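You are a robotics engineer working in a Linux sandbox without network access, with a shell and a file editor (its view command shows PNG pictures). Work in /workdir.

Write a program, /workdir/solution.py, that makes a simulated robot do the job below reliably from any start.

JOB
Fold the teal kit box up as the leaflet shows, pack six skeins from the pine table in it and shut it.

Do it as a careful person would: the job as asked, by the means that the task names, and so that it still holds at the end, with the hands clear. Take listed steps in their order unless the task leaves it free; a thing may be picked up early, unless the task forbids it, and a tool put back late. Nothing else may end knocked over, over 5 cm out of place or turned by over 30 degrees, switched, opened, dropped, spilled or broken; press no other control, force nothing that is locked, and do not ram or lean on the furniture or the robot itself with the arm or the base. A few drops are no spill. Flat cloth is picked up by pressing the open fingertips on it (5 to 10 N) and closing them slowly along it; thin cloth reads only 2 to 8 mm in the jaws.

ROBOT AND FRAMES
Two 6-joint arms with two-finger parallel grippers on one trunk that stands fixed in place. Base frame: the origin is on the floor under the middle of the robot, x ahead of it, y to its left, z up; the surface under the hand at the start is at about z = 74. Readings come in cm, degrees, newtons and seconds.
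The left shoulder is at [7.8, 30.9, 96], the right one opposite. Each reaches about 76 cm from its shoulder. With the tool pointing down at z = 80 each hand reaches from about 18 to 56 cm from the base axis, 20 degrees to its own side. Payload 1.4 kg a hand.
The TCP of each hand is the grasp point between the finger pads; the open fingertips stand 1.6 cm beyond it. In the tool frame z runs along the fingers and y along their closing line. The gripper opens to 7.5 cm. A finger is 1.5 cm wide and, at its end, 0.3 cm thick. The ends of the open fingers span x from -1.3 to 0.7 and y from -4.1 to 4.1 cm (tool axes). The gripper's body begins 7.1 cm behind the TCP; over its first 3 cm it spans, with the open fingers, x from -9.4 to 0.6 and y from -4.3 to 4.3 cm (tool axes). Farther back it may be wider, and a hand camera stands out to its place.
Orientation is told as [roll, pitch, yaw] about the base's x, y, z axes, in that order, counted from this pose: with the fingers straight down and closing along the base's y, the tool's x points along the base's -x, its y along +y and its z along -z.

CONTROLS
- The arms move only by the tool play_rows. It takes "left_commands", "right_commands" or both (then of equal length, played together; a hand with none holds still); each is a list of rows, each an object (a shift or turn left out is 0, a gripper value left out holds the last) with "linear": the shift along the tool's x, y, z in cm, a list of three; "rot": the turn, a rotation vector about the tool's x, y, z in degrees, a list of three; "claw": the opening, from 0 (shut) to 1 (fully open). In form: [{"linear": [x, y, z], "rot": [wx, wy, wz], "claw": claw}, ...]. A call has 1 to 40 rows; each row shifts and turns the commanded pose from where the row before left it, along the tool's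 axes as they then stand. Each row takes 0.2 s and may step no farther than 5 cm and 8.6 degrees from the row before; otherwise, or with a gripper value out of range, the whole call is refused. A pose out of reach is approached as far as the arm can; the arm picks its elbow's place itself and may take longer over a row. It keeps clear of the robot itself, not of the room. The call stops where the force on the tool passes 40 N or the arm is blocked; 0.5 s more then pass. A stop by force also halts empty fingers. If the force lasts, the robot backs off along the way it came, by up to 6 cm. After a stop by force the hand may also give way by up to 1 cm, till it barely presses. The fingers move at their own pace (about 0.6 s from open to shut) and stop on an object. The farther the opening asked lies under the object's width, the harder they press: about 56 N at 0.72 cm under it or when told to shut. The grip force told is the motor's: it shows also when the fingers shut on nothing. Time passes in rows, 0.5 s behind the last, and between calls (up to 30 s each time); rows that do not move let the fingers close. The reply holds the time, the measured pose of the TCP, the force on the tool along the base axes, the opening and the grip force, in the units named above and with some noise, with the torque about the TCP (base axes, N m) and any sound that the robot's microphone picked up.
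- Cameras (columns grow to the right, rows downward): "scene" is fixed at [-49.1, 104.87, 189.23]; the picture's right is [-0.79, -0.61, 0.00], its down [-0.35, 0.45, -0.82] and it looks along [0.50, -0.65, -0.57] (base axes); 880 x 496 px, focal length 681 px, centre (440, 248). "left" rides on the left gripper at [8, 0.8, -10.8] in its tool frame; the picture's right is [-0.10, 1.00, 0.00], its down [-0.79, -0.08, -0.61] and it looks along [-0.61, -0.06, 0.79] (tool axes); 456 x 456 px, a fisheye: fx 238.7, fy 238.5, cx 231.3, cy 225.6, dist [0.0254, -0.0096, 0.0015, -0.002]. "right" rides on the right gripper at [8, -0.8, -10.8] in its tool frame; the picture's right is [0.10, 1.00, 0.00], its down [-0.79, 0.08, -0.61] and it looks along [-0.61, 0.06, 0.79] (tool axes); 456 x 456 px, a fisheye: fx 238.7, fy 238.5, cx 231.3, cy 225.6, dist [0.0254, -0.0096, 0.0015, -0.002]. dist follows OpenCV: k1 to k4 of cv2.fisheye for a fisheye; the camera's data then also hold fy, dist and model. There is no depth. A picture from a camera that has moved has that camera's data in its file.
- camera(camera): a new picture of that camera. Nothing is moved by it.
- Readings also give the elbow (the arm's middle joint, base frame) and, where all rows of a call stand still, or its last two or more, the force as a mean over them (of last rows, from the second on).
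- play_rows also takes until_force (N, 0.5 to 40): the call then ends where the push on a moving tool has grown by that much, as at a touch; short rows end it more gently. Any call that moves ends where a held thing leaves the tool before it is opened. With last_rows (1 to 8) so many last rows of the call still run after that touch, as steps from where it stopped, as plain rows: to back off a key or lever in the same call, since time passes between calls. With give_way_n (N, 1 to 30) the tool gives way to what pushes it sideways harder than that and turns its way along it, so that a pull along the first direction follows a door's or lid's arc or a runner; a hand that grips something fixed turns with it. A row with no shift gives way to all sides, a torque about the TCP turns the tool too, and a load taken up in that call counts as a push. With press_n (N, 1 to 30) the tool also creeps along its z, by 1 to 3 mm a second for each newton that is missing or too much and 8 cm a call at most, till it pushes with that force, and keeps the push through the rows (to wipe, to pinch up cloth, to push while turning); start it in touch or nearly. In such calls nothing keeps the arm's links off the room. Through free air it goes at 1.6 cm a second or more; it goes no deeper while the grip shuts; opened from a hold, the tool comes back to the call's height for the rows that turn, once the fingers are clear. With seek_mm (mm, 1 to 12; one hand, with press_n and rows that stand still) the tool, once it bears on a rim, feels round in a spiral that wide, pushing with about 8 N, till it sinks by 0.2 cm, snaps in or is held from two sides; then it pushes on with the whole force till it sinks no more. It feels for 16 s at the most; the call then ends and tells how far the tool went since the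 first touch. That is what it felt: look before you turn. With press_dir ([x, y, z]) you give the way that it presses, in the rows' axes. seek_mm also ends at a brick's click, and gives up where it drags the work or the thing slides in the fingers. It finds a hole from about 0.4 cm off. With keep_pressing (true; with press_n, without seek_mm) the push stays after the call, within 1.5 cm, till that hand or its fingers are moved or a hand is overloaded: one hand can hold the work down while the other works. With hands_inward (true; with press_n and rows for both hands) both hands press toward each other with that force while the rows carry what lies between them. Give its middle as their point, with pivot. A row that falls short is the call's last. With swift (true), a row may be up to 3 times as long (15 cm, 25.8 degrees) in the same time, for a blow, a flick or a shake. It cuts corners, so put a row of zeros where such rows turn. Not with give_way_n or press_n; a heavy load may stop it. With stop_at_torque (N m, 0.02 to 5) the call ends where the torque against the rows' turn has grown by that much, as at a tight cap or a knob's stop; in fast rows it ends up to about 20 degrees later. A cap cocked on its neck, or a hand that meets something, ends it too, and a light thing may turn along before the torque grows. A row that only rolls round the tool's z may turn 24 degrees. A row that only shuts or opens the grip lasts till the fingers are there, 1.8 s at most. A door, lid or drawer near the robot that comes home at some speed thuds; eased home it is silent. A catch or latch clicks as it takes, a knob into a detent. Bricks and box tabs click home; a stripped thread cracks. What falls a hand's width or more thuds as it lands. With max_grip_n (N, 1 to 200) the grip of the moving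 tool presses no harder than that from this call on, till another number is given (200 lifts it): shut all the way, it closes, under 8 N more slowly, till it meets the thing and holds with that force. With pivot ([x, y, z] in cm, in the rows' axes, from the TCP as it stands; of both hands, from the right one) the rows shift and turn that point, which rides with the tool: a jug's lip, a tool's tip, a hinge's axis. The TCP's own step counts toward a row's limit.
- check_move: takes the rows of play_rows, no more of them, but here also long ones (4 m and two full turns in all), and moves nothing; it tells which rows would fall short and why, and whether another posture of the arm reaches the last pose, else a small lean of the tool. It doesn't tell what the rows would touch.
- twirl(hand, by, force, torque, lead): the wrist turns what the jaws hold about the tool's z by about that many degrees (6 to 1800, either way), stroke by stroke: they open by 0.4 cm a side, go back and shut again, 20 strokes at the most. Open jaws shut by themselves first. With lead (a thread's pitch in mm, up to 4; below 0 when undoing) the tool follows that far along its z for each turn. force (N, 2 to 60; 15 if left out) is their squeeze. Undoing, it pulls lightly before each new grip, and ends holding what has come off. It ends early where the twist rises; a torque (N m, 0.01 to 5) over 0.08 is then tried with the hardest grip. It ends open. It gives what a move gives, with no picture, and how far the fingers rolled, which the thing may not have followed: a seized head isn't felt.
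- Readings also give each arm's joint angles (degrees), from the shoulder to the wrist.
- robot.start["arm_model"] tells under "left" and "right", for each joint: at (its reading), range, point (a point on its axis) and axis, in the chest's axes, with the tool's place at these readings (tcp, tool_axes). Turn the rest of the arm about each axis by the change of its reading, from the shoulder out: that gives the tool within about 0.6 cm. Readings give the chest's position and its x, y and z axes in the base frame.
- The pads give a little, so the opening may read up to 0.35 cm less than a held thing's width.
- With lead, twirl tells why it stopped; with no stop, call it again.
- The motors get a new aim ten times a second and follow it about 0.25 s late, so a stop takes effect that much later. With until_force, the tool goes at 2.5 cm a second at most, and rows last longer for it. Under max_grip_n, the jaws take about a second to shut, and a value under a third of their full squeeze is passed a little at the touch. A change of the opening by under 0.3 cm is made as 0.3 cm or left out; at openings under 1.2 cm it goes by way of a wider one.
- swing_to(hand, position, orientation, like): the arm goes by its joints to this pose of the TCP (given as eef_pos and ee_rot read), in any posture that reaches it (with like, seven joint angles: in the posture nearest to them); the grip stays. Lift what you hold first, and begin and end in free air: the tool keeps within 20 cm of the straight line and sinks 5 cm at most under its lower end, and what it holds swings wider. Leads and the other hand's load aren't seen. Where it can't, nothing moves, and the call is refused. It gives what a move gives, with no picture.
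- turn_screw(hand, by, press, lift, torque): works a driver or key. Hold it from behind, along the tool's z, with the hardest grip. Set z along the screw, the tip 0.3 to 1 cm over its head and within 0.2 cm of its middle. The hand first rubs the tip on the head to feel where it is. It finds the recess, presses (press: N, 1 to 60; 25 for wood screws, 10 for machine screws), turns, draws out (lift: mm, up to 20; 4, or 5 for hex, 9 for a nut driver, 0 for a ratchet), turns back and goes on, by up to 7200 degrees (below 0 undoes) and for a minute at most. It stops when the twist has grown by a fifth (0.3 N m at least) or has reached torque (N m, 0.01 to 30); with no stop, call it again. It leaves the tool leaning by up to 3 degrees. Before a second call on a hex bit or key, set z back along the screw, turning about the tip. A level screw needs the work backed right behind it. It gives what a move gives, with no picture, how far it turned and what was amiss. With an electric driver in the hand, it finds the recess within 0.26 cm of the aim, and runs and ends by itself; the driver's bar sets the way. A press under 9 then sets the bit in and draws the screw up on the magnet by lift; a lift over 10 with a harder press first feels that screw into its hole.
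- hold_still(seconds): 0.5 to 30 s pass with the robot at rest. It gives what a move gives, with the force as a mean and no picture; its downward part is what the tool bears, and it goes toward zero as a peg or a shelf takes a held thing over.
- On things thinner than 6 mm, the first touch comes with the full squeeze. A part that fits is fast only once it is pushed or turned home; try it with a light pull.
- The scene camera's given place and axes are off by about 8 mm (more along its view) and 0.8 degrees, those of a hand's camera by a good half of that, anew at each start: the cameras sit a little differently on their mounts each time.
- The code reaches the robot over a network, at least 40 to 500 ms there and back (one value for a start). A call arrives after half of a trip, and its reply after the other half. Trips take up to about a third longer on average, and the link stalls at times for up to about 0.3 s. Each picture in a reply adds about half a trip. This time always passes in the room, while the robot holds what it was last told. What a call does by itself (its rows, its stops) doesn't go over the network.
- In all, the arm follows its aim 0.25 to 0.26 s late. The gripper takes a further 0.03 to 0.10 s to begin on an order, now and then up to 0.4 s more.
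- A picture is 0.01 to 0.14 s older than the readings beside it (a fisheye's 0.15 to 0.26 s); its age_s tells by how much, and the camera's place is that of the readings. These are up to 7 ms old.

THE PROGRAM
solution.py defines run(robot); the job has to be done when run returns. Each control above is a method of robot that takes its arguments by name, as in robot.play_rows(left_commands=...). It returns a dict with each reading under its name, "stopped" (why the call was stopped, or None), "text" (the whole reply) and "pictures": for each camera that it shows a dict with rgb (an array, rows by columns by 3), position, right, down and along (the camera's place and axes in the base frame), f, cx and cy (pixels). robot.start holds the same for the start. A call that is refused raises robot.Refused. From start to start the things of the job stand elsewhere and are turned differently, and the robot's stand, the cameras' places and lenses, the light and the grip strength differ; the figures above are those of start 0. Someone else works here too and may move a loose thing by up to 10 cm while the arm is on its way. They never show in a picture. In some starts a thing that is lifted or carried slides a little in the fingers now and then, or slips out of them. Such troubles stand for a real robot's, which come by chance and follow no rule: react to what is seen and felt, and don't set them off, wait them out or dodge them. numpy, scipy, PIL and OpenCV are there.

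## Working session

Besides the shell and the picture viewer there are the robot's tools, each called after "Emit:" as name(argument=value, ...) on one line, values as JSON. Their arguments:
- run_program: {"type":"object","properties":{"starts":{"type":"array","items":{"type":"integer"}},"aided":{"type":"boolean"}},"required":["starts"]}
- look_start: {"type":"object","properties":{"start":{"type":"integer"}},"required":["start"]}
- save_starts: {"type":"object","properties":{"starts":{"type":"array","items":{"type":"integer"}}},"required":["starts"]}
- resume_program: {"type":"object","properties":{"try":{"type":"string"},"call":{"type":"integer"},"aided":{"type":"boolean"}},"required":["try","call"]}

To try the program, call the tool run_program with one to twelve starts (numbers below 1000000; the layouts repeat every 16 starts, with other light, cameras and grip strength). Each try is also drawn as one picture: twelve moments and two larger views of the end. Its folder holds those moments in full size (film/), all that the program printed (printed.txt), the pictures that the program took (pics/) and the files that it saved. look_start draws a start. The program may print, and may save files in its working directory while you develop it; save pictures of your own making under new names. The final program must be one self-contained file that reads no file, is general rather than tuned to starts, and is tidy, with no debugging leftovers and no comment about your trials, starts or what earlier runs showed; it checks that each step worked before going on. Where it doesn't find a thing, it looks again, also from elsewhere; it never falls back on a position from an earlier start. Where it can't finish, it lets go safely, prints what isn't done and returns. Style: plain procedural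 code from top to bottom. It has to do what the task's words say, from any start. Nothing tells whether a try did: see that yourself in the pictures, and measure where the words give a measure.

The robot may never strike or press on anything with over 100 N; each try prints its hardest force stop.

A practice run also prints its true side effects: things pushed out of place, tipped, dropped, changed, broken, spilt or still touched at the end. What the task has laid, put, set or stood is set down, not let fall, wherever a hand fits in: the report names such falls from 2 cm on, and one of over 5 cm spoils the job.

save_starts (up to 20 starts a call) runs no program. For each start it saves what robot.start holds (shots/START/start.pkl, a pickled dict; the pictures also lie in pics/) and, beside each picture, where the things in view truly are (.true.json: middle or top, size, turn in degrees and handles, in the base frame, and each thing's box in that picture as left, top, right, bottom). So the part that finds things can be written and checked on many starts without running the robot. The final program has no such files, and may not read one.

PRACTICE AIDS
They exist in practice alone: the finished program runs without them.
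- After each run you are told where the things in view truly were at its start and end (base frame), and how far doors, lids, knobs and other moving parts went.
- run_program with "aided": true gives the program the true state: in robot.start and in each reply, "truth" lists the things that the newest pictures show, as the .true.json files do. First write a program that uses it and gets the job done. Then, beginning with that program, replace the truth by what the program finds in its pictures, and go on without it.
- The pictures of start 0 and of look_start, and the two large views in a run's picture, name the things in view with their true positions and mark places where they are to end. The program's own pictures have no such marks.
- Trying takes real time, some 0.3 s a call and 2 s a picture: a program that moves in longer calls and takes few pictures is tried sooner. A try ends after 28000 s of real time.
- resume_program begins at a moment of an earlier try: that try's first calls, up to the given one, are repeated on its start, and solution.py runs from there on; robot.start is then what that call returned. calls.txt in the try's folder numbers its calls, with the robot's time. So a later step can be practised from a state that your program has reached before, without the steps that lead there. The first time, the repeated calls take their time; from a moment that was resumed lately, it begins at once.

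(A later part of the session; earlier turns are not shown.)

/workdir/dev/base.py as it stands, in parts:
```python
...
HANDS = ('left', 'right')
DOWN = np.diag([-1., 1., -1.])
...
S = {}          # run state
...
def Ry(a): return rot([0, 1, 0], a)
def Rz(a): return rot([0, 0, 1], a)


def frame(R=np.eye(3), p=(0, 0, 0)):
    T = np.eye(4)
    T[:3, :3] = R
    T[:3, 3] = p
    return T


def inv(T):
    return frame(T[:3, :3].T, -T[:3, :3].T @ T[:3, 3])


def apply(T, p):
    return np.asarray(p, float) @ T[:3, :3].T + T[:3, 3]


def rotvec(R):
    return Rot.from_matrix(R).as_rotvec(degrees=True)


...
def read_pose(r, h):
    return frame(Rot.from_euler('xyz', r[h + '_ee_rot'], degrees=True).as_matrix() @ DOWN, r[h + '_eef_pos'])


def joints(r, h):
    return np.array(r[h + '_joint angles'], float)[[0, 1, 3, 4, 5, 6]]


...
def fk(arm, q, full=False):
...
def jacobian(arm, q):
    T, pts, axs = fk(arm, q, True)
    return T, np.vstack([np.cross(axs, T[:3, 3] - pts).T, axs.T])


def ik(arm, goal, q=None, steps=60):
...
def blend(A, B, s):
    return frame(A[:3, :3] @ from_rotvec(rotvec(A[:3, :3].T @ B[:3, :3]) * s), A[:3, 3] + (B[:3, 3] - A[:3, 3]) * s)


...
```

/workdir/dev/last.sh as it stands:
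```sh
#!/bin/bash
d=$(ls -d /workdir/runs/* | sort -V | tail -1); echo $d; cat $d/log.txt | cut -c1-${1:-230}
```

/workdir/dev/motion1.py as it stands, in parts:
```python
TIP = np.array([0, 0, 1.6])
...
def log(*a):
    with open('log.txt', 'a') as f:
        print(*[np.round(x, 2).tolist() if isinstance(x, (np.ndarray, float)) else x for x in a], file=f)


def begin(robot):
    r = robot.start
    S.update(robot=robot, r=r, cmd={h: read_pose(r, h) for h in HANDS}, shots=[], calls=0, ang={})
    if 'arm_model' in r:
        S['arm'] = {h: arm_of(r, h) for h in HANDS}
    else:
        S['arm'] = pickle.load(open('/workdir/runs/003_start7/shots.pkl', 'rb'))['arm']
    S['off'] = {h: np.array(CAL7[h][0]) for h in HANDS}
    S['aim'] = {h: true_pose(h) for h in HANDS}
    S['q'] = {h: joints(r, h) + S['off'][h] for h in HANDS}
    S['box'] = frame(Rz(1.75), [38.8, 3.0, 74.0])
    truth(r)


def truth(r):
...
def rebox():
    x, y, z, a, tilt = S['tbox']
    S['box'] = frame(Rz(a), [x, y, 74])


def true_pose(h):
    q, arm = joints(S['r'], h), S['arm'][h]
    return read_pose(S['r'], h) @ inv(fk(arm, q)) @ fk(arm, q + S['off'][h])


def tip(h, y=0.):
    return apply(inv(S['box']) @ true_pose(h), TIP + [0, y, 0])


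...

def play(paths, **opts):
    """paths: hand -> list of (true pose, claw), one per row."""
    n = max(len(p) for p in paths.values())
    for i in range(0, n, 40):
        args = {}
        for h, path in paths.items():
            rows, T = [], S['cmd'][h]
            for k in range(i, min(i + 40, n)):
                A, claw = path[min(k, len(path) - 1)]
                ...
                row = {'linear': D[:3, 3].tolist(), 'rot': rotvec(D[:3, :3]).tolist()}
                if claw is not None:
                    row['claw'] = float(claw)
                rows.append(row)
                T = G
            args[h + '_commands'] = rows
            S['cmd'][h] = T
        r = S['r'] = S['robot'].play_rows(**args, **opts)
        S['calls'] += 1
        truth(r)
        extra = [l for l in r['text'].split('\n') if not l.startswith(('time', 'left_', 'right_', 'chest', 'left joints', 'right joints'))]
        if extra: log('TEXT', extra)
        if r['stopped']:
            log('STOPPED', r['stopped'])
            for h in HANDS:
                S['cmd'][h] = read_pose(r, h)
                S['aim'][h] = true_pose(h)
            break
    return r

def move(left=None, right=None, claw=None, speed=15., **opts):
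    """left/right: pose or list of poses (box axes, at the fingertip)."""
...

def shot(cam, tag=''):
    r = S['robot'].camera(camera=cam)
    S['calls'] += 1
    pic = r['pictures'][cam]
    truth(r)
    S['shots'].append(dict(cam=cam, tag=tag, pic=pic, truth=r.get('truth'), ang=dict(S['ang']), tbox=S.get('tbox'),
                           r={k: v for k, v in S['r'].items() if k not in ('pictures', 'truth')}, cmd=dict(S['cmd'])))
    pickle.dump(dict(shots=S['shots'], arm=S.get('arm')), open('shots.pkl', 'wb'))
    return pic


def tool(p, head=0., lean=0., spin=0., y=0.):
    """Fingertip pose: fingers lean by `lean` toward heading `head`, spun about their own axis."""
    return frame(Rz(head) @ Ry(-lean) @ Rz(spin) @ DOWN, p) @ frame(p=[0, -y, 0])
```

Emit:
run_program(starts=[7], aided=true)

```text
start 7: the program ran to its end; ended at 16 s after 11 calls; force stops 0; side effects: kit box is still touched; picture: runs/007_start7/film.png
truly, at the start (base frame, cm): teal kit box middle [38.8, 3.0, 74.1], turned -88.0 degrees; skein middle [23.3, -20.6, 75.3], turned -82.0 degrees; teal kit box inside top [39.0, 3.0, 74.3], turned -88.0 degrees; skein middle [47.6, 26.2, 75.3], turned -132.0 degrees; skein middle [30.4, 23.2, 75.3], turned -168.0 degrees; skein middle [47.4, -24.0, 75.3], turned 50.0 degrees; skein middle [39.3, 24.1, 75.3], turned -139.0 degrees; skein middle [30.8, -19.7, 75.3], turned -31.0 degrees; teal kit box right front ear middle [29.7, -9.3, 74.1], turned to -0.0 degrees (shut 90.0, open 0.0); teal kit box right side middle [39.2, -9.0, 74.1], turned to 0.0 degrees (shut 90.0, open 0.0); teal kit box left side middle [38.5, 15.0, 74.1], turned to 0.0 degrees (shut 90.0, open 0.0); teal kit box left front ear middle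 [29.0, 14.7, 74.1], turned to -0.0 degrees (shut 90.0, open 0.0); teal kit box front wall middle [29.5, 2.7, 74.1], turned to -0.0 degrees (shut 90.0, open 0.0); teal kit box wall top middle [26.8, 2.7, 74.1], turned to -0.0 degrees (shut 90.0, open 0.0); teal kit box inner wall middle [24.2, 2.6, 74.1], turned to -0.0 degrees (shut 90.0, open 0.0); teal kit box right back ear middle [48.4, -8.7, 74.1], turned to 0.0 degrees (shut 90.0, open 0.0)
truly, at the end (base frame, cm): teal kit box middle [38.9, 3.0, 74.1], turned -88.0 degrees; skein middle [23.3, -20.6, 75.3], turned -82.0 degrees; teal kit box inside top [39.1, 3.0, 74.3], turned -88.0 degrees; skein middle [47.6, 26.2, 75.3], turned -132.0 degrees; skein middle [30.4, 23.2, 75.3], turned -168.0 degrees; skein middle [47.4, -24.0, 75.3], turned 50.0 degrees; skein middle [39.3, 24.1, 75.3], turned -139.0 degrees; skein middle [30.8, -19.7, 75.3], turned -31.0 degrees; teal kit box left side middle [38.5, 15.0, 74.2], turned to 0.0 degrees (shut 90.0, open 0.0); teal kit box right side middle [39.2, -9.1, 74.2], turned to 1.3 degrees (shut 90.0, open 0.0); teal kit box front wall middle [29.6, 2.7, 74.2], turned to 0.0 degrees (shut 90.0, open 0.0); teal kit box back wall middle [48.2, 3.2, 74.1], turned to 0.0 degrees (shut 90.0, open 0.0); teal kit box left back ear middle [47.8, 15.2, 74.2], turned to 0.0 degrees (shut 90.0, open 0.0); teal kit box left front ear middle [29.0, 14.7, 74.2], turned to 0.0 degrees (shut 90.0, open 0.0); teal kit box right front ear middle [29.8, -9.3, 74.2], turned to 0.0 degrees (shut 90.0, open 0.0); teal kit box right back ear middle [48.5, -8.8, 74.2], turned to 0.0 degrees (shut 90.0, open 0.0)
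truly, parts that move: teal kit box right front ear turns from 90 (shut) to 0 (open) degrees: -0 at the start, -0 to -0 on the way, 0 at the end; teal kit box right side turns from 90 (shut) to 0 (open) degrees: 0 at the start, 0 to 3.6 on the way, 1.3 at the end; teal kit box left side turns from 90 (shut) to 0 (open) degrees: 0 at the start, 0 to 0 on the way, 0 at the end; teal kit box left front ear turns from 90 (shut) to 0 (open) degrees: -0 at the start, -0 to -0 on the way, 0 at the end; teal kit box front wall turns from 90 (shut) to 0 (open) degrees: -0 at the start, -0 to -0 on the way, 0 at the end; teal kit box wall top turns from 90 (shut) to 0 (open) degrees: -0 at the start, -0 to -0 on the way, -0 at the end; teal kit box inner wall turns from 90 (shut) to 0 (open) degrees: -0 at the start, -0 to -0 on the way, -0 at the end; teal kit box right back ear turns from 90 (shut) to 0 (open) degrees: 0 at the start, 0 to 0 on the way, 0 at the end
```

```bash
/workdir/dev/last.sh
```

```text
/workdir/runs/007_start7
2 hold l [0.26, 5.07, 0.1] F[-7, 7, 19] o0.0 r [0.03, -16.0, 10.46] F[1, 0, 1] o7.5 box [38.8, 3.0, 74.1, 2.0, 0] 
4  l [0.3, 5.07, 0.1] F[-6, 7, 19] o0.0 r [0.24, -10.47, 0.19] F[-1, -8, 4] o7.5 box [38.9, 3.0, 74.1, 2.0, 0] 
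[0.21, -14.17, -0.43]
17 [0.26, -14.19, -0.22] 0.8
25 [0.28, -14.19, -0.01] 3.6
35 [0.26, -14.21, -0.25] 1.2
45 [0.25, -14.22, -0.3] 1.2
55 [0.24, -14.23, -0.32] 1.8
11 rest l [0.32, 5.06, 0.1] F[-6, 6, 19] o0.0 r [-0.4, -13.73, 6.26] F[-1, 0, -2] o7.5 box [38.9, 3.0, 74.1, 2.0, 0] sideR=1
```

```bash
cd /workdir/dev; python3 - <<'EOF'
s=open('motion1.py').read()
s=s.replace("""        S['calls'] += 1
        truth(r)
        extra""","""        S['calls'] += 1
        S.setdefault('rec', []).append((dict(S['cmd']), {k: v for k, v in r.items() if k not in ('pictures', 'truth', 'text')}))
        truth(r)
        extra""")
open('motion1.py','w').write(s)
EOF
cat > e5.py <<'EOF'

def run(robot):
    begin(robot)
    rng = np.random.default_rng(0)
    move(left=tool([0, 16, 12], -40, 20), right=tool([0, -16, 10], 40, 20), claw=0)
    for i in range(40):
        g = {}
        for h, s in (('left', 1), ('right', -1)):
            g[h] = tool([rng.uniform(-8, 5), s * rng.uniform(12, 20), rng.uniform(7, 14)], -s * rng.uniform(0, 90), rng.uniform(0, 40), s * rng.uniform(0, 40))
        move(**g, speed=rng.choice([8, 15]))
    move(left=tool([0, 16, 12], -40, 20), right=tool([0, -16, 10], 40, 20))
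    for hd, ln, sp in [(0, 0, 0), (60, 25, 0), (90, 25, -90)]:
        move(right=tool([0, -26, 8], hd, ln, sp)); move(right=tool([0, -26, 1], hd, ln, sp))
        for d in [(0, 0), (2, 0), (-2, 0), (0, 2), (0, -2), (2, 2), (-2, -2), (2, -2), (-2, 2), (0, 0)]:
            move(right=tool([d[0], -26 + d[1], -2.5], hd, ln, sp), speed=8)
        move(right=tool([0, -26, 8], hd, ln, sp))
    pickle.dump((S['rec'], S['arm']), open('rec.pkl', 'wb'))
EOF
cat base.py model.py motion1.py e5.py > ../solution.py
cat > kfit.py <<'EOF'
exec(open('base.py').read())
import glob
rec,arms=pickle.load(open(sorted(glob.glob('../runs/*/rec.pkl'))[-1],'rb'))
np.set_printoptions(suppress=True,linewidth=150)
for h in HANDS:
    D=[];Tq=[];Q=[];QC=[]
    for cmd,r in rec:
        q=ik(arms[h],read_pose(r,h),joints(r,h))[0]; qc=ik(arms[h],cmd[h],q)[0]
        T,J=jacobian(arms[h],q)
        tau=J[:3].T@np.array(r[h+'_force'])/100+J[3:].T@np.array(r[h+'_ft_torque'])
        D.append(q-qc);Tq.append(tau);Q.append(q);QC.append(qc)
    D,Tq,Q,QC=map(np.array,(D,Tq,Q,QC))
    print(h)
    for j in range(6):
        A=np.c_[np.radians(D[:,j]),np.ones(len(D))];x=np.linalg.lstsq(A,Tq[:,j],rcond=None)[0]
        dq=np.diff(QC[:41,j]);d=D[1:41,j]
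        print(j,'K',x.round(2),'res',(A@x-Tq[:,j]).std().round(2),'range',np.ptp(D[:,j]).round(1),'| up',d[dq>3].mean().round(2),d[dq>3].std().round(2),'down',d[dq<-3].mean().round(2),d[dq<-3].std().round(2),'slope',np.polyfit(dq,d,1).round(3))
EOF
```

```text
(no output)
```

Emit:
run_program(starts=[7], aided=true)

```text
start 7: the program ran to its end; ended at 142 s after 81 calls; force stops 1, the hardest at 40 N; side effects: none; picture: runs/008_start7/film.png
truly, at the start (base frame, cm): teal kit box middle [38.8, 3.0, 74.1], turned -88.0 degrees; skein middle [23.3, -20.6, 75.3], turned -82.0 degrees; teal kit box inside top [39.0, 3.0, 74.3], turned -88.0 degrees; skein middle [47.6, 26.2, 75.3], turned -132.0 degrees; skein middle [30.4, 23.2, 75.3], turned -168.0 degrees; skein middle [47.4, -24.0, 75.3], turned 50.0 degrees; skein middle [39.3, 24.1, 75.3], turned -139.0 degrees; skein middle [30.8, -19.7, 75.3], turned -31.0 degrees; teal kit box right front ear middle [29.7, -9.3, 74.1], turned to -0.0 degrees (shut 90.0, open 0.0); teal kit box right side middle [39.2, -9.0, 74.1], turned to 0.0 degrees (shut 90.0, open 0.0); teal kit box left side middle [38.5, 15.0, 74.1], turned to 0.0 degrees (shut 90.0, open 0.0); teal kit box left front ear middle [29.0, 14.7, 74.1], turned to -0.0 degrees (shut 90.0, open 0.0); teal kit box front wall middle [29.5, 2.7, 74.1], turned to -0.0 degrees (shut 90.0, open 0.0); teal kit box wall top middle [26.8, 2.7, 74.1], turned to -0.0 degrees (shut 90.0, open 0.0); teal kit box inner wall middle [24.2, 2.6, 74.1], turned to -0.0 degrees (shut 90.0, open 0.0); teal kit box right back ear middle [48.4, -8.7, 74.1], turned to 0.0 degrees (shut 90.0, open 0.0)
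truly, at the end (base frame, cm): teal kit box middle [38.8, 3.0, 74.1], turned -88.0 degrees; skein middle [23.3, -20.6, 75.3], turned -82.0 degrees; teal kit box inside top [39.0, 3.0, 74.3], turned -88.0 degrees; skein middle [47.6, 26.2, 75.3], turned -132.0 degrees; skein middle [31.9, 29.5, 75.3], turned -164.0 degrees; skein middle [47.4, -24.0, 75.3], turned 50.0 degrees; skein middle [39.3, 24.1, 75.3], turned -139.0 degrees; skein middle [30.8, -19.7, 75.3], turned -31.0 degrees; teal kit box left side middle [38.5, 15.0, 74.1], turned to 0.0 degrees (shut 90.0, open 0.0); teal kit box left front ear middle [29.0, 14.7, 74.1], turned to -0.0 degrees (shut 90.0, open 0.0); teal kit box right side middle [39.2, -9.0, 74.1], turned to 0.0 degrees (shut 90.0, open 0.0); teal kit box left back ear middle [47.7, 15.3, 74.1], turned to 0.0 degrees (shut 90.0, open 0.0); teal kit box right back ear middle [48.4, -8.7, 74.1], turned to 0.0 degrees (shut 90.0, open 0.0); teal kit box right front ear middle [29.7, -9.3, 74.1], turned to -0.0 degrees (shut 90.0, open 0.0); teal kit box front wall middle [29.5, 2.7, 74.1], turned to -0.0 degrees (shut 90.0, open 0.0); teal kit box back wall middle [48.1, 3.3, 74.1], turned to -0.0 degrees (shut 90.0, open 0.0)
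truly, parts that move: teal kit box right front ear turns from 90 (shut) to 0 (open) degrees: -0 at the start, -0 to -0 on the way, -0 at the end; teal kit box right side turns from 90 (shut) to 0 (open) degrees: 0 at the start, 0 to 0 on the way, 0 at the end; teal kit box left side turns from 90 (shut) to 0 (open) degrees: 0 at the start, 0 to 0 on the way, 0 at the end; teal kit box left front ear turns from 90 (shut) to 0 (open) degrees: -0 at the start, -0 to -0 on the way, -0 at the end; teal kit box front wall turns from 90 (shut) to 0 (open) degrees: -0 at the start, -0 to -0 on the way, -0 at the end; teal kit box wall top turns from 90 (shut) to 0 (open) degrees: -0 at the start, -0 to -0 on the way, -0 at the end; teal kit box inner wall turns from 90 (shut) to 0 (open) degrees: -0 at the start, -0 to -0 on the way, -0 at the end; teal kit box right back ear turns from 90 (shut) to 0 (open) degrees: 0 at the start, 0 to 0 on the way, 0 at the end
```

```bash
cd /workdir/dev; ./last.sh; python3 kfit.py
```

```text
/workdir/runs/008_start7
TEXT ['stops so far: 1, the hardest at 40 N', 'stopped in row 3 (right hand): the force on the tool passed its limit at 40 N (the readings are from after the stop); the commanded pose is now the measured one']
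STOPPED stopped in row 3 (right hand): the force on the tool passed its limit at 40 N (the readings are from after the stop); the commanded pose is now the measured one
TEXT ['stops so far: 1, the hardest at 40 N']
TEXT ['stops so far: 1, the hardest at 40 N']
TEXT ['stops so far: 1, the hardest at 40 N']
TEXT ['stops so far: 1, the hardest at 40 N']
TEXT ['stops so far: 1, the hardest at 40 N']
TEXT ['stops so far: 1, the hardest at 40 N']
TEXT ['stops so far: 1, the hardest at 40 N']
TEXT ['stops so far: 1, the hardest at 40 N']
TEXT ['stops so far: 1, the hardest at 40 N']
TEXT ['stops so far: 1, the hardest at 40 N']
TEXT ['stops so far: 1, the hardest at 40 N']
TEXT ['stops so far: 1, the hardest at 40 N']
TEXT ['stops so far: 1, the hardest at 40 N']
TEXT ['stops so far: 1, the hardest at 40 N']
TEXT ['stops so far: 1, the hardest at 40 N']
TEXT ['stops so far: 1, the hardest at 40 N']
TEXT ['stops so far: 1, the hardest at 40 N']
TEXT ['stops so far: 1, the hardest at 40 N']
TEXT ['stops so far: 1, the hardest at 40 N']
TEXT ['stops so far: 1, the hardest at 40 N']
TEXT ['stops so far: 1, the hardest at 40 N']
TEXT ['stops so far: 1, the hardest at 40 N']
TEXT ['stops so far: 1, the hardest at 40 N']
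left
0 K [30.56 -0.02] res 0.23 range 0.9 | up -0.14 0.14 down 0.22 0.15 slope [-0.015  0.051]
1 K [-13.89   0.13] res 0.31 range 2.0 | up -0.68 0.18 down 0.29 0.46 slope [-0.034 -0.059]
2 K [73.99 -0.04] res 0.54 range 2.3 | up -0.22 0.51 down 0.69 0.29 slope [-0.022  0.166]
3 K [-47.27   0.06] res 0.45 range 1.7 | up -0.21 0.27 down 0.18 0.4 slope [-0.011 -0.047]
4 K [-2.69  0.02] res 0.11 range 1.2 | up -0.28 0.18 down 0.37 0.18 slope [-0.015  0.057]
5 K [ 5.37 -0.  ] res 0.06 range 1.4 | up -0.23 0.2 down 0.35 0.12 slope [-0.005  0.037]
right
0 K [61.85 -0.04] res 0.33 range 3.4 | up -0.24 0.17 down 0.19 0.15 slope [-0.019 -0.035]
1 K [56.9  -0.21] res 1.09 range 6.4 | up -0.47 0.19 down 0.82 0.2 slope [-0.03   0.061]
2 K [85.61  0.32] res 0.6 range 3.3 | up -0.56 0.27 down 0.31 0.39 slope [-0.014 -0.121]
3 K [12.71  0.09] res 0.66 range 9.2 | up -0.25 0.34 down 0.42 0.31 slope [-0.013  0.053]
4 K [11.04 -0.01] res 0.15 range 8.1 | up -0.36 0.18 down 0.37 0.15 slope [-0.017 -0.051]
5 K [9.07 0.  ] res 0.08 range 3.3 | up -0.3 0.2 down 0.34 0.17 slope [-0.006  0.026]
```

```bash
cd /workdir/dev; sed -i "s/'left joints', 'right joints'))/'left joints', 'right joints', 'stops so', 'stopped in'))/" motion1.py; cat >> kfit.py <<'EOF'
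    K=np.array([80,80,80,10,10,10.])
    res=np.degrees(Tq/K)-D
    stop=[i for i,(c,r) in enumerate(rec) if r['stopped']]
    print('stop',stop)
    for a,b in ((0,10),(10,20),(20,30),(30,42),(44,54),(57,67),(70,80)): print(a,b,res[a:b].mean(0).round(2),res[a:b].std(0).round(2))
    if h=='right':
        for i in range(44,54): print(D[i].round(1),Tq[i].round(2))
EOF
python3 kfit.py | grep -v "^[0-5] K"
```

```text
left
stop [57]
0 10 [-0.04  0.29  0.18  1.72  0.32  0.04] [0.18 0.73 0.52 3.87 0.66 0.43]
10 20 [ 0.01 -0.14  0.04 -0.26 -0.43  0.3 ] [0.31 0.76 0.53 4.46 0.93 0.45]
20 30 [-0.09  0.19 -0.31  0.71  0.21 -0.17] [0.26 0.82 0.4  3.7  0.97 0.35]
30 42 [ 0.01  0.07 -0.09  0.01 -0.29  0.01] [0.16 0.74 0.47 4.32 0.45 0.32]
44 54 [-0.04 -0.21 -0.16  0.26  0.04 -0.28] [0.1  0.1  0.15 0.73 0.48 0.14]
57 67 [-0.06  0.    0.02 -0.06  0.2  -0.12] [0.12 0.19 0.14 0.58 0.46 0.13]
70 80 [-0.01  0.04  0.04  0.02  0.01  0.02] [0.18 0.13 0.12 0.64 0.69 0.14]
right
stop [57]
0 10 [ 0.13  0.08  0.3   0.96 -0.56  0.18] [0.22 0.73 0.37 3.94 0.92 0.33]
10 20 [ 0.03 -0.13  0.25  1.35  0.38  0.09] [0.2  0.92 0.4  4.36 0.9  0.54]
20 30 [-0.11 -0.02  0.14 -0.29  0.47 -0.07] [0.19 0.72 0.41 4.76 0.57 0.53]
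30 42 [ 0.   -0.06  0.32  1.03  0.08  0.02] [0.28 0.72 0.56 3.72 0.61 0.43]
44 54 [-0.05  0.34  0.24  1.3  -0.13 -0.2 ] [0.28 0.69 0.36 3.44 0.97 0.31]
57 67 [ 0.03  0.51  0.   -0.11 -0.13  0.13] [0.26 1.43 0.37 3.05 0.57 0.53]
70 80 [-0.02  0.41  0.14  1.63 -0.31 -0.02] [0.39 0.81 0.49 3.67 0.93 0.27]
[ 0.2 -2.7 -0.6  2.7 -0.3  0.3] [-0.29 -2.62 -0.07  1.32  0.05 -0.06]
[ 0.4 -2.6  0.5  5.2 -0.4  0.5] [ 0.26 -1.65  0.92  1.68 -0.14 -0.02]
[-0.3 -2.5 -2.1  0.8 -0.4 -0.2] [ 0.14 -4.59 -3.42 -0.52 -0.15  0.02]
[-1.1 -2.9  0.   2.7  2.1 -1.1] [-1.03 -3.03 -0.4   1.24  0.46 -0.22]
[ 1.2 -2.2 -1.4  3.1 -3.6  1.4] [ 1.28 -3.44 -1.94  0.17 -0.78  0.22]
[-1.  -2.2 -0.1  6.6  1.3 -0.8] [-1.21 -2.34  0.44  1.66  0.51 -0.19]
[ 0.9 -2.4 -2.   0.2 -3.6  1.2] [ 1.23 -3.64 -2.36 -0.16 -0.8   0.26]
[ 1.2 -2.2 -0.1  5.4 -4.   1.5] [ 1.86 -1.78  0.81  1.68 -0.97  0.22]
[-1.1 -2.3 -2.2  1.6  3.3 -1. ] [-1.63 -3.75 -2.78 -0.43  0.79 -0.26]
[ 0.5 -2.5 -0.9  3.1  0.4  0.4] [ 0.09 -2.5  -0.25  1.09 -0.08  0.03]
```

```bash
cd /workdir/dev
python3 - <<'EOF'
s=open('motion1.py').read()
a=s.index('def play(paths'); b=s.index('def shot(')
new='''STIFF = np.array([80., 80, 80, 10, 10, 10])
DRAG = np.array([.2, .65, .45, .3, .33, .3])


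def at(p, head=0., lean=0., spin=0., gap=0., finger=0, push=(0, 0, 0), R=None):
    """Waypoint in box axes: a fingertip at p, fingers leaning by `lean` toward `head`, jaws `gap` apart, pushing with `push` N."""
    R = Rz(head) @ Ry(-lean) @ Rz(spin) @ DOWN if R is None else R
    B = S['box']
    return dict(T=B @ frame(R, p) @ frame(p=[0, -finger * gap / 2, 0]), gap=gap, y=finger * gap / 2, push=B[:3, :3] @ np.array(push, float))


def between(a, b, s):
    return {k: blend(a[k], b[k], s) if k == 'T' else a[k] + (b[k] - a[k]) * s for k in a}


def command_for(h, w):
    arm = S['arm'][h]
    q, e = ik(arm, w['T'] @ frame(p=-TIP), S['q'][h])
    if e > .3: log('UNREACHABLE', h, apply(inv(S['box']), w['T'][:3, 3]), q, e)
    S['slack'][h] = np.clip(S['slack'][h] + (q - S['q'][h]) * 2, -DRAG, DRAG)
    S['q'][h] = q
    _, pts, axs = fk(arm, q, True)
    torque = np.cross(axs, apply(w['T'], [0, w['y'], 0]) - pts) @ w['push'] / 100
    return fk(arm, q - S['off'][h] + S['slack'][h] + np.degrees(torque / STIFF))


def play(paths, **opts):
    n = max(len(p) for p in paths.values())
    steps = []
    last = dict(S['cmd'])
    for k in range(n):
        ws = {h: p[min(k, len(p) - 1)] for h, p in paths.items()}
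        G = {h: command_for(h, w) for h, w in ws.items()}
        m = max(int(np.linalg.norm(rotvec(last[h][:3, :3].T @ G[h][:3, :3])) / 8.4) + 1 for h in G)
        steps += [{h: (blend(last[h], G[h], (i + 1) / m), ws[h]) for h in G} for i in range(m)]
        last = G
    for i in range(0, len(steps), 40):
        args = {h + '_commands': [] for h in paths}
        for step in steps[i:i + 40]:
            for h, (G, w) in step.items():
                D = inv(S['cmd'][h]) @ G
                args[h + '_commands'].append({'linear': D[:3, 3].tolist(), 'rot': rotvec(D[:3, :3]).tolist(), 'claw': float(np.clip(w['gap'] / 7.5, 0, 1))})
                S['cmd'][h], S['aim'][h] = G, w
        r = S['r'] = S['robot'].play_rows(**args, **opts)
        S['calls'] += 1
        truth(r)
        extra = [l for l in r['text'].split('\\n') if not l.startswith(('time', 'left_', 'right_', 'chest', 'left joints', 'right joints', 'stops so', 'stopped in'))]
        if extra: log('TEXT', extra)
        if r['stopped']:
            log('STOPPED', r['stopped'])
            resync()
            break
    return r


def resync():
    for h in HANDS:
        S['cmd'][h] = read_pose(S['r'], h)
        S['q'][h] = joints(S['r'], h) + S['off'][h]
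        S['slack'][h] = np.zeros(6)
        S['aim'][h] = dict(T=true_pose(h) @ frame(p=TIP), gap=S['aim'].get(h, {}).get('gap', S['r'][h + '_opening']), y=0., push=np.zeros(3))


def move(left=None, right=None, speed=15., **opts):
    goals = {h: (g if isinstance(g, list) else [g]) for h, g in (('left', left), ('right', right)) if g is not None}
    paths = {h: [] for h in goals}
    now = {h: S['aim'][h] for h in goals}
    for k in range(max(len(g) for g in goals.values())):
        to = {h: g[min(k, len(g) - 1)] for h, g in goals.items()}
        n = 1
        for h in goals:
            D = inv(now[h]['T']) @ to[h]['T']
            n = max(n, np.linalg.norm(D[:3, 3]) / (speed * .2), np.linalg.norm(rotvec(D[:3, :3])) / min(7.5, speed * .8),
                    np.linalg.norm(now[h]['push'] - to[h]['push']) / 5, abs(now[h]['gap'] - to[h]['gap']) / 2.5)
        n = int(np.ceil(n))
        for h in goals:
            paths[h] += [between(now[h], to[h], (i + 1) / n) for i in range(n)]
        now = to
    return play(paths, **opts)


def felt(h):
    """Force that the fingertip exerts, from the joints' give (box axes)."""
    arm = S['arm'][h]
    q = ik(arm, read_pose(S['r'], h), joints(S['r'], h))[0]
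    give = ik(arm, S['cmd'][h], q)[0] - q
    T, pts, axs = fk(arm, q, True)
    J = np.cross(axs, apply(T, TIP + [0, S['aim'][h]['y'], 0]) - pts) / 100
    A = np.degrees(J / STIFF[:, None]) / DRAG[:, None]
    return S['box'][:3, :3].T @ np.linalg.lstsq(A, (give - S['slack'][h] * .7) / DRAG, rcond=None)[0]


'''
s=s[:a]+new+s[b:s.index('def tool(')]
s=s.replace("""    S['aim'] = {h: true_pose(h) for h in HANDS}
    S['q'] = {h: joints(r, h) + S['off'][h] for h in HANDS}
""","""    S.update(aim={}, q={}, slack={})
    resync()
""")
a=s.index('def tip(');b=s.index('STIFF =')
s=s[:a]+'''def tip(h):
    return apply(inv(S['box']) @ true_pose(h), TIP + [0, S['aim'][h]['y'], 0])


def say(tag='', hands=HANDS):
    r = S['r']
    log(f"{S['calls']}", tag, *[f"{h[0]} {' '.join('%.2f' % v for v in tip(h))} F{' '.join('%.1f' % v for v in felt(h))} o{r[h + '_opening']:.1f}" for h in hands],
        'box', *S.get('tbox'), '|', ' '.join(f'{k}={v:.0f}' for k, v in sorted(S['ang'].items()) if abs(v) > .6 and k in S['seen']))


'''+s[b:]
open('motion2.py','w').write(s)
EOF
cat > e4.py <<'EOF'

def arc(a, r=4.7):
    return np.array([0, -9.65 - r * np.cos(np.radians(a)), r * np.sin(np.radians(a))])

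def run(robot):
    begin(robot)
    R = ['right']
    move(left=at([0, 8, 12], -60, 25), right=at([0, -16, 10], 90, 20, -90, 7.5, -1))
    move(left=[at([0, 5, 1], -60, 25), at([0, 5, .15], -60, 25, push=[0, 0, -15])], speed=8); say('hold')
    rebox()
    t = lambda p, lean, f=(0, 0, 0): at(p, 90, lean, -90, 7.5, -1, f)
    z0 = np.array([0, 0, -.42])
    move(right=[t([0, -15.5, 5], 15), t([0, -15.5, 1.5], 15)])
    move(right=[t([0, -15.2, -.4], 15, [0, 0, -2]), t(arc(0) + z0, 15, [0, 2, -2]), t(arc(0) + z0, 15, [0, 8, -1])], speed=5); say('', R)
    for a, l in [(5, 15), (10, 20), (15, 25), (20, 35), (25, 45), (30, 50)]:
        c, s = np.cos(np.radians(a)), np.sin(np.radians(a))
        move(right=t(arc(a) + z0, l, [0, 8 * c + 1.5 * s, -8 * s + 1.5 * c]), speed=8); say(a, R)
    shot('right')
    move(right=[t(arc(30), 45), t([0, -17, 2], 45), t([0, -17, 5], 30)]); say('rest')
    if S['ang']['sideR'] < 5: return
    t = lambda y, z, lean: at([0, y, z], 90, lean, -90)
    for y, z in [(-11, 1.5), (-10, 2.5), (-9, 3), (-8, 3), (-7, 3), (-6.5, 2), (-6, 1)]:
        move(right=[t(-16, 5, 40), t(-16, .3, 50), t(-12, .5, 50), t(y, z, 50)], speed=10); a = S['ang']['sideR']; say((y, z), R)
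        move(right=[t(-10, 3.5, 50), t(-16, 3, 50)] if y > -9.5 else t(-16, z, 50), speed=10); b = S['ang']['sideR']
        truth(robot.hold_still(seconds=10)); log('   fold', a, 'rest', b, S['ang']['sideR'])
    shot('right'); shot('left')
    move(right=t(-17, 10, 30), left=at([0, 8, 12], -60, 25)); say()
EOF
cat base.py model.py motion2.py e4.py > ../solution.py
```

```text
(no output)
```

Emit:
run_program(starts=[7], aided=true)

```text
start 7: the program ran to its end; ended at 16 s after 12 calls; force stops 0; side effects: kit box is still touched; picture: runs/009_start7/film.png
truly, at the start (base frame, cm): teal kit box middle [38.8, 3.0, 74.1], turned -88.0 degrees; skein middle [23.3, -20.6, 75.3], turned -82.0 degrees; teal kit box inside top [39.0, 3.0, 74.3], turned -88.0 degrees; skein middle [47.6, 26.2, 75.3], turned -132.0 degrees; skein middle [30.4, 23.2, 75.3], turned -168.0 degrees; skein middle [47.4, -24.0, 75.3], turned 50.0 degrees; skein middle [39.3, 24.1, 75.3], turned -139.0 degrees; skein middle [30.8, -19.7, 75.3], turned -31.0 degrees; teal kit box right front ear middle [29.7, -9.3, 74.1], turned to -0.0 degrees (shut 90.0, open 0.0); teal kit box right side middle [39.2, -9.0, 74.1], turned to 0.0 degrees (shut 90.0, open 0.0); teal kit box left side middle [38.5, 15.0, 74.1], turned to 0.0 degrees (shut 90.0, open 0.0); teal kit box left front ear middle [29.0, 14.7, 74.1], turned to -0.0 degrees (shut 90.0, open 0.0); teal kit box front wall middle [29.5, 2.7, 74.1], turned to -0.0 degrees (shut 90.0, open 0.0); teal kit box wall top middle [26.8, 2.7, 74.1], turned to -0.0 degrees (shut 90.0, open 0.0); teal kit box inner wall middle [24.2, 2.6, 74.1], turned to -0.0 degrees (shut 90.0, open 0.0); teal kit box right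 back ear middle [48.4, -8.7, 74.1], turned to 0.0 degrees (shut 90.0, open 0.0)
truly, at the end (base frame, cm): teal kit box middle [38.8, 3.0, 74.1], turned -88.0 degrees; skein middle [23.3, -20.6, 75.3], turned -82.0 degrees; teal kit box inside top [39.0, 3.0, 74.3], turned -88.0 degrees; skein middle [47.6, 26.2, 75.3], turned -132.0 degrees; skein middle [30.4, 23.2, 75.3], turned -168.0 degrees; skein middle [47.4, -24.0, 75.3], turned 50.0 degrees; skein middle [39.3, 24.1, 75.3], turned -139.0 degrees; skein middle [30.8, -19.7, 75.3], turned -31.0 degrees; teal kit box left side middle [38.5, 15.1, 74.2], turned to 0.0 degrees (shut 90.0, open 0.0); teal kit box right side middle [39.2, -9.0, 74.2], turned to 0.3 degrees (shut 90.0, open 0.0); teal kit box left front ear middle [29.0, 14.7, 74.2], turned to 0.0 degrees (shut 90.0, open 0.0); teal kit box front wall middle [29.6, 2.8, 74.2], turned to 0.0 degrees (shut 90.0, open 0.0); teal kit box left back ear middle [47.7, 15.3, 74.2], turned to 0.0 degrees (shut 90.0, open 0.0); teal kit box back wall middle [48.1, 3.3, 74.2], turned to 0.0 degrees (shut 90.0, open 0.0); teal kit box wall top middle [26.9, 2.7, 74.2], turned to -0.0 degrees (shut 90.0, open 0.0); teal kit box right back ear middle [48.4, -8.7, 74.2], turned to 0.0 degrees (shut 90.0, open 0.0)
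truly, parts that move: teal kit box right front ear turns from 90 (shut) to 0 (open) degrees: -0 at the start, -0 to -0 on the way, 0 at the end; teal kit box right side turns from 90 (shut) to 0 (open) degrees: 0 at the start, 0 to 7.1 on the way, 0.3 at the end; teal kit box left side turns from 90 (shut) to 0 (open) degrees: 0 at the start, 0 to 0 on the way, 0 at the end; teal kit box left front ear turns from 90 (shut) to 0 (open) degrees: -0 at the start, -0 to -0 on the way, 0 at the end; teal kit box front wall turns from 90 (shut) to 0 (open) degrees: -0 at the start, -0 to -0 on the way, 0 at the end; teal kit box wall top turns from 90 (shut) to 0 (open) degrees: -0 at the start, -0 to -0 on the way, -0 at the end; teal kit box inner wall turns from 90 (shut) to 0 (open) degrees: -0 at the start, -0 to -0 on the way, -0 at the end; teal kit box right back ear turns from 90 (shut) to 0 (open) degrees: 0 at the start, 0 to 0 on the way, 0 at the end
```

```bash
/workdir/dev/last.sh
```

```text
/workdir/runs/009_start7
2 hold l -1.05 5.68 -0.02 F0.7 -1.1 -16.5 o0.0 r -0.08 -16.19 9.76 F-0.1 -0.0 0.5 o7.5 box 38.8 3.0 74.1 2.0 0 | 
4  r 0.01 -14.02 -0.35 F-0.2 7.3 -1.3 o7.5 box 38.8 3.0 74.1 2.0 0 | 
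5 5 r 0.05 -14.05 -0.20 F-0.3 7.1 1.9 o7.5 box 38.8 3.0 74.1 2.0 0 | sideR=1
6 10 r 0.08 -14.03 0.16 F-0.2 7.5 2.3 o7.5 box 38.8 3.0 74.1 2.0 0 | sideR=5
7 15 r 0.08 -14.06 0.35 F-0.7 6.7 3.7 o7.5 box 38.8 3.0 74.1 2.0 0 | sideR=7
8 20 r -0.15 -11.33 1.87 F0.0 1.0 0.6 o7.5 box 38.8 3.0 74.1 2.0 0 | 
9 25 r -0.38 -11.42 2.58 F0.1 0.1 0.3 o7.5 box 38.8 3.0 74.1 2.0 0 | 
10 30 r -0.58 -11.73 2.39 F-0.2 -0.0 0.3 o7.5 box 38.8 3.0 74.1 2.0 0 | 
12 rest l -1.01 5.72 -0.02 F0.7 -1.2 -16.5 o0.0 r -0.12 -17.01 5.02 F0.1 -0.1 0.4 o7.5 box 38.8 3.0 74.1 2.0 0 | 
```

```bash
cd /workdir/dev; cat > e4.py <<'EOF'

def arc(a, r=4.7):
    return np.array([0, -9.65 - r * np.cos(np.radians(a)), r * np.sin(np.radians(a))])

def run(robot):
    begin(robot)
    R = ['right']
    hold = lambda z, f=(0, 0, 0): at([0, 1, z], -90, 35, 90, push=f)
    move(left=hold(10), right=at([0, -16, 10], 90, 20, -90, 7.5, -1))
    move(left=[hold(1), hold(0, [0, 0, -3]), hold(.1, [0, 0, -20])], speed=8); say('hold')
    t = lambda p, lean, f=(0, 0, 0): at(p, 90, lean, -90, 7.5, -1, f)
    z0 = np.array([0, 0, -.42])
    for N, l in [(8, 8), (12, 8), (12, 16), (17, 10)]:
        rebox()
        move(right=[t([0, -15.5, 5], l), t([0, -15.5, 1.5], l)])
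        move(right=[t([0, -15.2, -.4], l, [0, 0, -2]), t(arc(0) + z0, l, [0, 2, -2]), t(arc(0) + z0, l, [0, N, -1])], speed=5); say((N, l), R)
        for a in (3, 6, 10, 15, 20, 30):
            c, s = np.cos(np.radians(a)), np.sin(np.radians(a))
            move(right=t(arc(a) + z0, l, [0, N * c + 2.5 * s, -N * s + 2.5 * c]), speed=8); say(a, R)
            if a > 6 and S['ang']['sideR'] < 3: break
        if a == 30: shot('right')
        move(right=[t(arc(a), l), t([0, -17, 2], l), t([0, -17, 5], l)]); say('rest')
        if S['ang']['sideR'] > 5: break
    else: return
    t = lambda y, z, lean: at([0, y, z], 90, lean, -90)
    move(left=[hold(.1), hold(2), at([0, 5, 2], -90, 35, 90), at([0, 5, 0], -90, 35, 90, push=[0, 0, -3]), at([0, 5, 0], -90, 35, 90, push=[0, 0, -20])])
    for y, z in [(-11, 1.5), (-10, 2.5), (-9, 3), (-8, 3), (-7, 3), (-6.5, 2), (-6, 1)]:
        move(right=[t(-16, 5, 40), t(-16, .3, 50), t(-12, .5, 50), t(y, z, 50)], speed=10); a = S['ang']['sideR']; say((y, z), R)
        move(right=[t(-10, 3.5, 50), t(-16, 3, 50)] if y > -9.5 else t(-16, z, 50), speed=10); b = S['ang']['sideR']
        truth(robot.hold_still(seconds=10)); log('   fold', a, 'rest', b, S['ang']['sideR'])
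    shot('right'); shot('left')
    move(right=t(-17, 10, 30), left=at([0, 8, 12], -60, 25)); say()
EOF
cat base.py model.py motion2.py e4.py > ../solution.py
```

```text
(no output)
```

Emit:
run_program(starts=[7], aided=true)

```text
start 7: the program ran to its end; ended at 46 s after 42 calls; force stops 0; side effects: kit box is still touched; picture: runs/010_start7/film.png
truly, at the start (base frame, cm): teal kit box middle [38.8, 3.0, 74.1], turned -88.0 degrees; skein middle [23.3, -20.6, 75.3], turned -82.0 degrees; teal kit box inside top [39.0, 3.0, 74.3], turned -88.0 degrees; skein middle [47.6, 26.2, 75.3], turned -132.0 degrees; skein middle [30.4, 23.2, 75.3], turned -168.0 degrees; skein middle [47.4, -24.0, 75.3], turned 50.0 degrees; skein middle [39.3, 24.1, 75.3], turned -139.0 degrees; skein middle [30.8, -19.7, 75.3], turned -31.0 degrees; teal kit box right front ear middle [29.7, -9.3, 74.1], turned to -0.0 degrees (shut 90.0, open 0.0); teal kit box right side middle [39.2, -9.0, 74.1], turned to 0.0 degrees (shut 90.0, open 0.0); teal kit box left side middle [38.5, 15.0, 74.1], turned to 0.0 degrees (shut 90.0, open 0.0); teal kit box left front ear middle [29.0, 14.7, 74.1], turned to -0.0 degrees (shut 90.0, open 0.0); teal kit box front wall middle [29.5, 2.7, 74.1], turned to -0.0 degrees (shut 90.0, open 0.0); teal kit box wall top middle [26.8, 2.7, 74.1], turned to -0.0 degrees (shut 90.0, open 0.0); teal kit box inner wall middle [24.2, 2.6, 74.1], turned to -0.0 degrees (shut 90.0, open 0.0); teal kit box right back ear middle [48.4, -8.7, 74.1], turned to 0.0 degrees (shut 90.0, open 0.0)
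truly, at the end (base frame, cm): teal kit box middle [38.9, 4.6, 74.1], turned -88.0 degrees; skein middle [23.3, -20.6, 75.3], turned -82.0 degrees; teal kit box inside top [39.1, 4.6, 74.3], turned -88.0 degrees; skein middle [47.6, 26.2, 75.3], turned -132.0 degrees; skein middle [30.4, 23.2, 75.3], turned -168.0 degrees; skein middle [47.4, -24.0, 75.3], turned 50.0 degrees; skein middle [39.3, 24.1, 75.3], turned -139.0 degrees; skein middle [30.8, -19.7, 75.3], turned -31.0 degrees; teal kit box right side middle [39.3, -7.5, 74.2], turned to 2.0 degrees (shut 90.0, open 0.0); teal kit box front wall middle [29.7, 4.3, 74.2], turned to 0.1 degrees (shut 90.0, open 0.0); teal kit box back wall middle [48.2, 4.8, 74.1], turned to 0.0 degrees (shut 90.0, open 0.0); teal kit box left side middle [38.6, 16.6, 74.2], turned to 0.0 degrees (shut 90.0, open 0.0); teal kit box right back ear middle [48.5, -7.2, 74.2], turned to 0.0 degrees (shut 90.0, open 0.0); teal kit box wall top middle [27.0, 4.2, 74.2], turned to 0.0 degrees (shut 90.0, open 0.0); teal kit box right front ear middle [29.8, -7.7, 74.2], turned to 0.0 degrees (shut 90.0, open 0.0); teal kit box left front ear middle [29.1, 16.3, 74.2], turned to 0.0 degrees (shut 90.0, open 0.0)
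truly, parts that move: teal kit box right front ear turns from 90 (shut) to 0 (open) degrees: -0 at the start, -0 to -0 on the way, 0 at the end; teal kit box right side turns from 90 (shut) to 0 (open) degrees: 0 at the start, 0 to 16.7 on the way, 2 at the end; teal kit box left side turns from 90 (shut) to 0 (open) degrees: 0 at the start, 0 to 0 on the way, 0 at the end; teal kit box left front ear turns from 90 (shut) to 0 (open) degrees: -0 at the start, -0 to -0 on the way, 0 at the end; teal kit box front wall turns from 90 (shut) to 0 (open) degrees: -0 at the start, -0 to 0.1 on the way, 0.1 at the end; teal kit box wall top turns from 90 (shut) to 0 (open) degrees: -0 at the start, -0 to -0 on the way, 0 at the end; teal kit box inner wall turns from 90 (shut) to 0 (open) degrees: -0 at the start, -0 to -0 on the way, 0 at the end; teal kit box right back ear turns from 90 (shut) to 0 (open) degrees: 0 at the start, 0 to 0 on the way, 0 at the end
```

```bash
/workdir/dev/last.sh | sed 's/ o[0-9.]* box 3[89].. [23].. 74.[12] 2.0 0//'
```

```text
/workdir/runs/010_start7
2 hold l -0.41 1.27 -0.36 F0.3 0.3 -17.9 o0.0 r -0.09 -16.29 9.81 F-0.1 0.3 -0.1 | 
4 (8, 8) r -0.06 -14.02 -0.41 F-0.1 7.4 -0.8 | 
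5 3 r 0.00 -14.04 -0.20 F-0.1 7.5 2.3 | sideR=1
6 6 r -0.01 -14.00 0.04 F-0.0 7.6 2.0 | sideR=4
7 10 r 0.00 -13.99 0.24 F-0.1 7.7 2.1 | sideR=7
8 15 r -0.01 -13.97 0.41 F-0.2 7.7 2.8 | sideR=9
9 20 r 0.01 -13.91 0.60 F-0.3 7.7 3.0 | sideR=11
10 30 r -0.01 -13.80 1.05 F-0.3 7.9 2.6 | sideR=17
12 rest l -0.41 1.30 -0.36 F0.2 0.2 -18.0 o0.0 r 0.09 -17.16 4.80 F-0.0 0.2 1.0 | sideR=1
14 (12, 8) r 0.08 -13.82 -0.28 F-0.4 11.1 -0.8 | sideR=2
15 3 r 0.13 -13.83 -0.01 F-0.3 11.4 1.5 | sideR=5
16 6 r 0.15 -13.77 0.18 F-0.2 11.4 0.9 | sideR=7
17 10 r 0.14 -13.74 0.25 F-0.3 11.4 1.7 | sideR=8
18 15 r 0.15 -13.32 0.44 F-0.4 10.7 1.9 | sideR=10
19 20 r 0.16 -13.31 0.47 F-0.5 10.5 2.6 | sideR=11
20 30 r 0.15 -13.27 0.71 F-0.6 10.2 2.5 | sideR=14
22 rest l -0.37 1.76 -0.35 F0.1 -1.7 -19.6 o0.0 r 0.22 -17.10 5.05 F0.1 0.4 -1.0 | sideR=1
24 (12, 16) r -0.05 -13.96 -0.33 F-0.1 11.5 -1.2 | sideR=2
25 3 r -0.01 -13.92 -0.13 F-0.2 11.4 2.1 | sideR=3
26 6 r 0.02 -13.93 -0.01 F-0.2 11.5 2.1 | sideR=4
27 10 r 0.03 -13.91 0.19 F-0.3 11.3 2.0 | sideR=7
28 15 r 0.02 -13.86 0.46 F-0.4 11.2 1.7 | sideR=10
29 20 r 0.02 -13.83 0.64 F-0.3 11.3 0.5 | sideR=13
30 30 r -0.01 -13.83 0.77 F-0.7 10.6 1.3 | sideR=14
32 rest l -0.50 1.21 -0.35 F0.0 -1.8 -19.8 o0.0 r 0.09 -17.05 4.81 F-0.0 0.0 1.2 | sideR=2
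34 (17, 10) r 0.12 -12.83 -0.31 F-0.2 14.5 -0.7 o7.5 box 38.9 4.5 74.1 2.0 0 | sideR=2
35 3 r 0.15 -12.81 -0.12 F-0.2 14.5 2.0 o7.5 box 38.9 4.5 74.1 2.0 0 | sideR=4
36 6 r 0.17 -12.79 0.05 F-0.2 14.5 1.6 o7.5 box 38.9 4.5 74.1 2.0 0 | sideR=6
37 10 r 0.18 -12.79 0.05 F-0.4 14.3 2.1 o7.5 box 38.9 4.5 74.1 2.0 0 | sideR=6
38 15 r 0.15 -12.79 0.20 F-0.4 14.3 1.5 o7.5 box 38.9 4.5 74.1 2.0 0 | sideR=8
39 20 r 0.15 -12.78 0.34 F-0.5 14.0 1.0 o7.5 box 38.9 4.5 74.1 2.0 0 | sideR=9
40 30 r 0.15 -12.75 0.53 F-0.6 13.5 0.3 o7.5 box 38.9 4.6 74.1 2.0 0 | sideR=13
42 rest l -0.38 1.95 -0.36 F-0.2 -4.4 -21.8 o0.0 r 0.09 -17.18 4.85 F0.0 0.2 0.5 o7.5 box 38.9 4.6 74.1 2.0 0 | sideR=2
```

```bash
cd /workdir/dev
cat > e4.py <<'EOF'

def arc(a, r=4.7):
    return np.array([0, -9.65 - r * np.cos(np.radians(a)), r * np.sin(np.radians(a))])

def run(robot):
    begin(robot)
    R = ['right']
    hold = lambda z, f=(0, 0, 0): at([0, 4, z], -90, 35, 90, push=f)
    move(left=hold(10), right=at([0, -16, 10], 90, 20, -90, 7.5, -1))
    move(left=[hold(1), hold(-.3, [0, 0, -3]), hold(-.3, [0, 0, -22])], speed=8); say('hold')
    t = lambda p, lean, f=(0, 0, 0): at(p, 90, lean, -90, 7.5, -1, f)
    z0 = np.array([0, .3, -.42])
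    N, l = 8, 8
    move(right=[t([0, -15.5, 5], l), t([0, -15.5, 1.5], l)])
    move(right=[t([0, -15.2, -.4], l, [0, 0, -2]), t(arc(0) + z0, l, [0, 2, -2]), t(arc(0) + z0, l, [0, N, -1])], speed=5); say((N, l), R)
    for a, N, U, l in [(5, 8, 2.5, 8), (15, 8, 3, 8), (25, 8, 3, 8), (35, 7, 2, 12), (45, 6, 1, 20)]:
        move(right=t(arc(a) + z0, l, [0, N, U]), speed=8); say(a, R)
    shot('right')
    move(right=t([0, -12, 2], 35, [0, 3, 0]), speed=8); say(a, R)
    move(right=[t([0, -17, 2], 30), t([0, -17, 5], 30)]); say('rest')
    if S['ang']['sideR'] < 5: return
    t = lambda y, z, lean, f=0: at([0, y, z], 90, lean, -90, push=[0, f, 0])
    for y, z in [(-11, 2), (-10, 2.5), (-9, 3), (-8, 3), (-7, 3), (-6.5, 2), (-6, 1)]:
        move(right=[t(-16, 5, 40), t(-16, .2, 40), t(-13.5, .2, 40), t(y, z, 40, 3)], speed=10); a = S['ang']['sideR']; say((y, z), R)
        move(right=[t(-10, 3.5, 40), t(-16, 3, 40)] if y > -9.5 else t(-16, z, 40), speed=10); b = S['ang']['sideR']
        truth(robot.hold_still(seconds=10)); log('   fold', a, 'rest', b, S['ang']['sideR'])
    shot('right'); shot('left')
    move(right=t(-17, 10, 30), left=at([0, 8, 12], -60, 25)); say()
EOF
cat base.py model.py motion2.py e4.py > ../solution.py
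```

```text
(no output)
```

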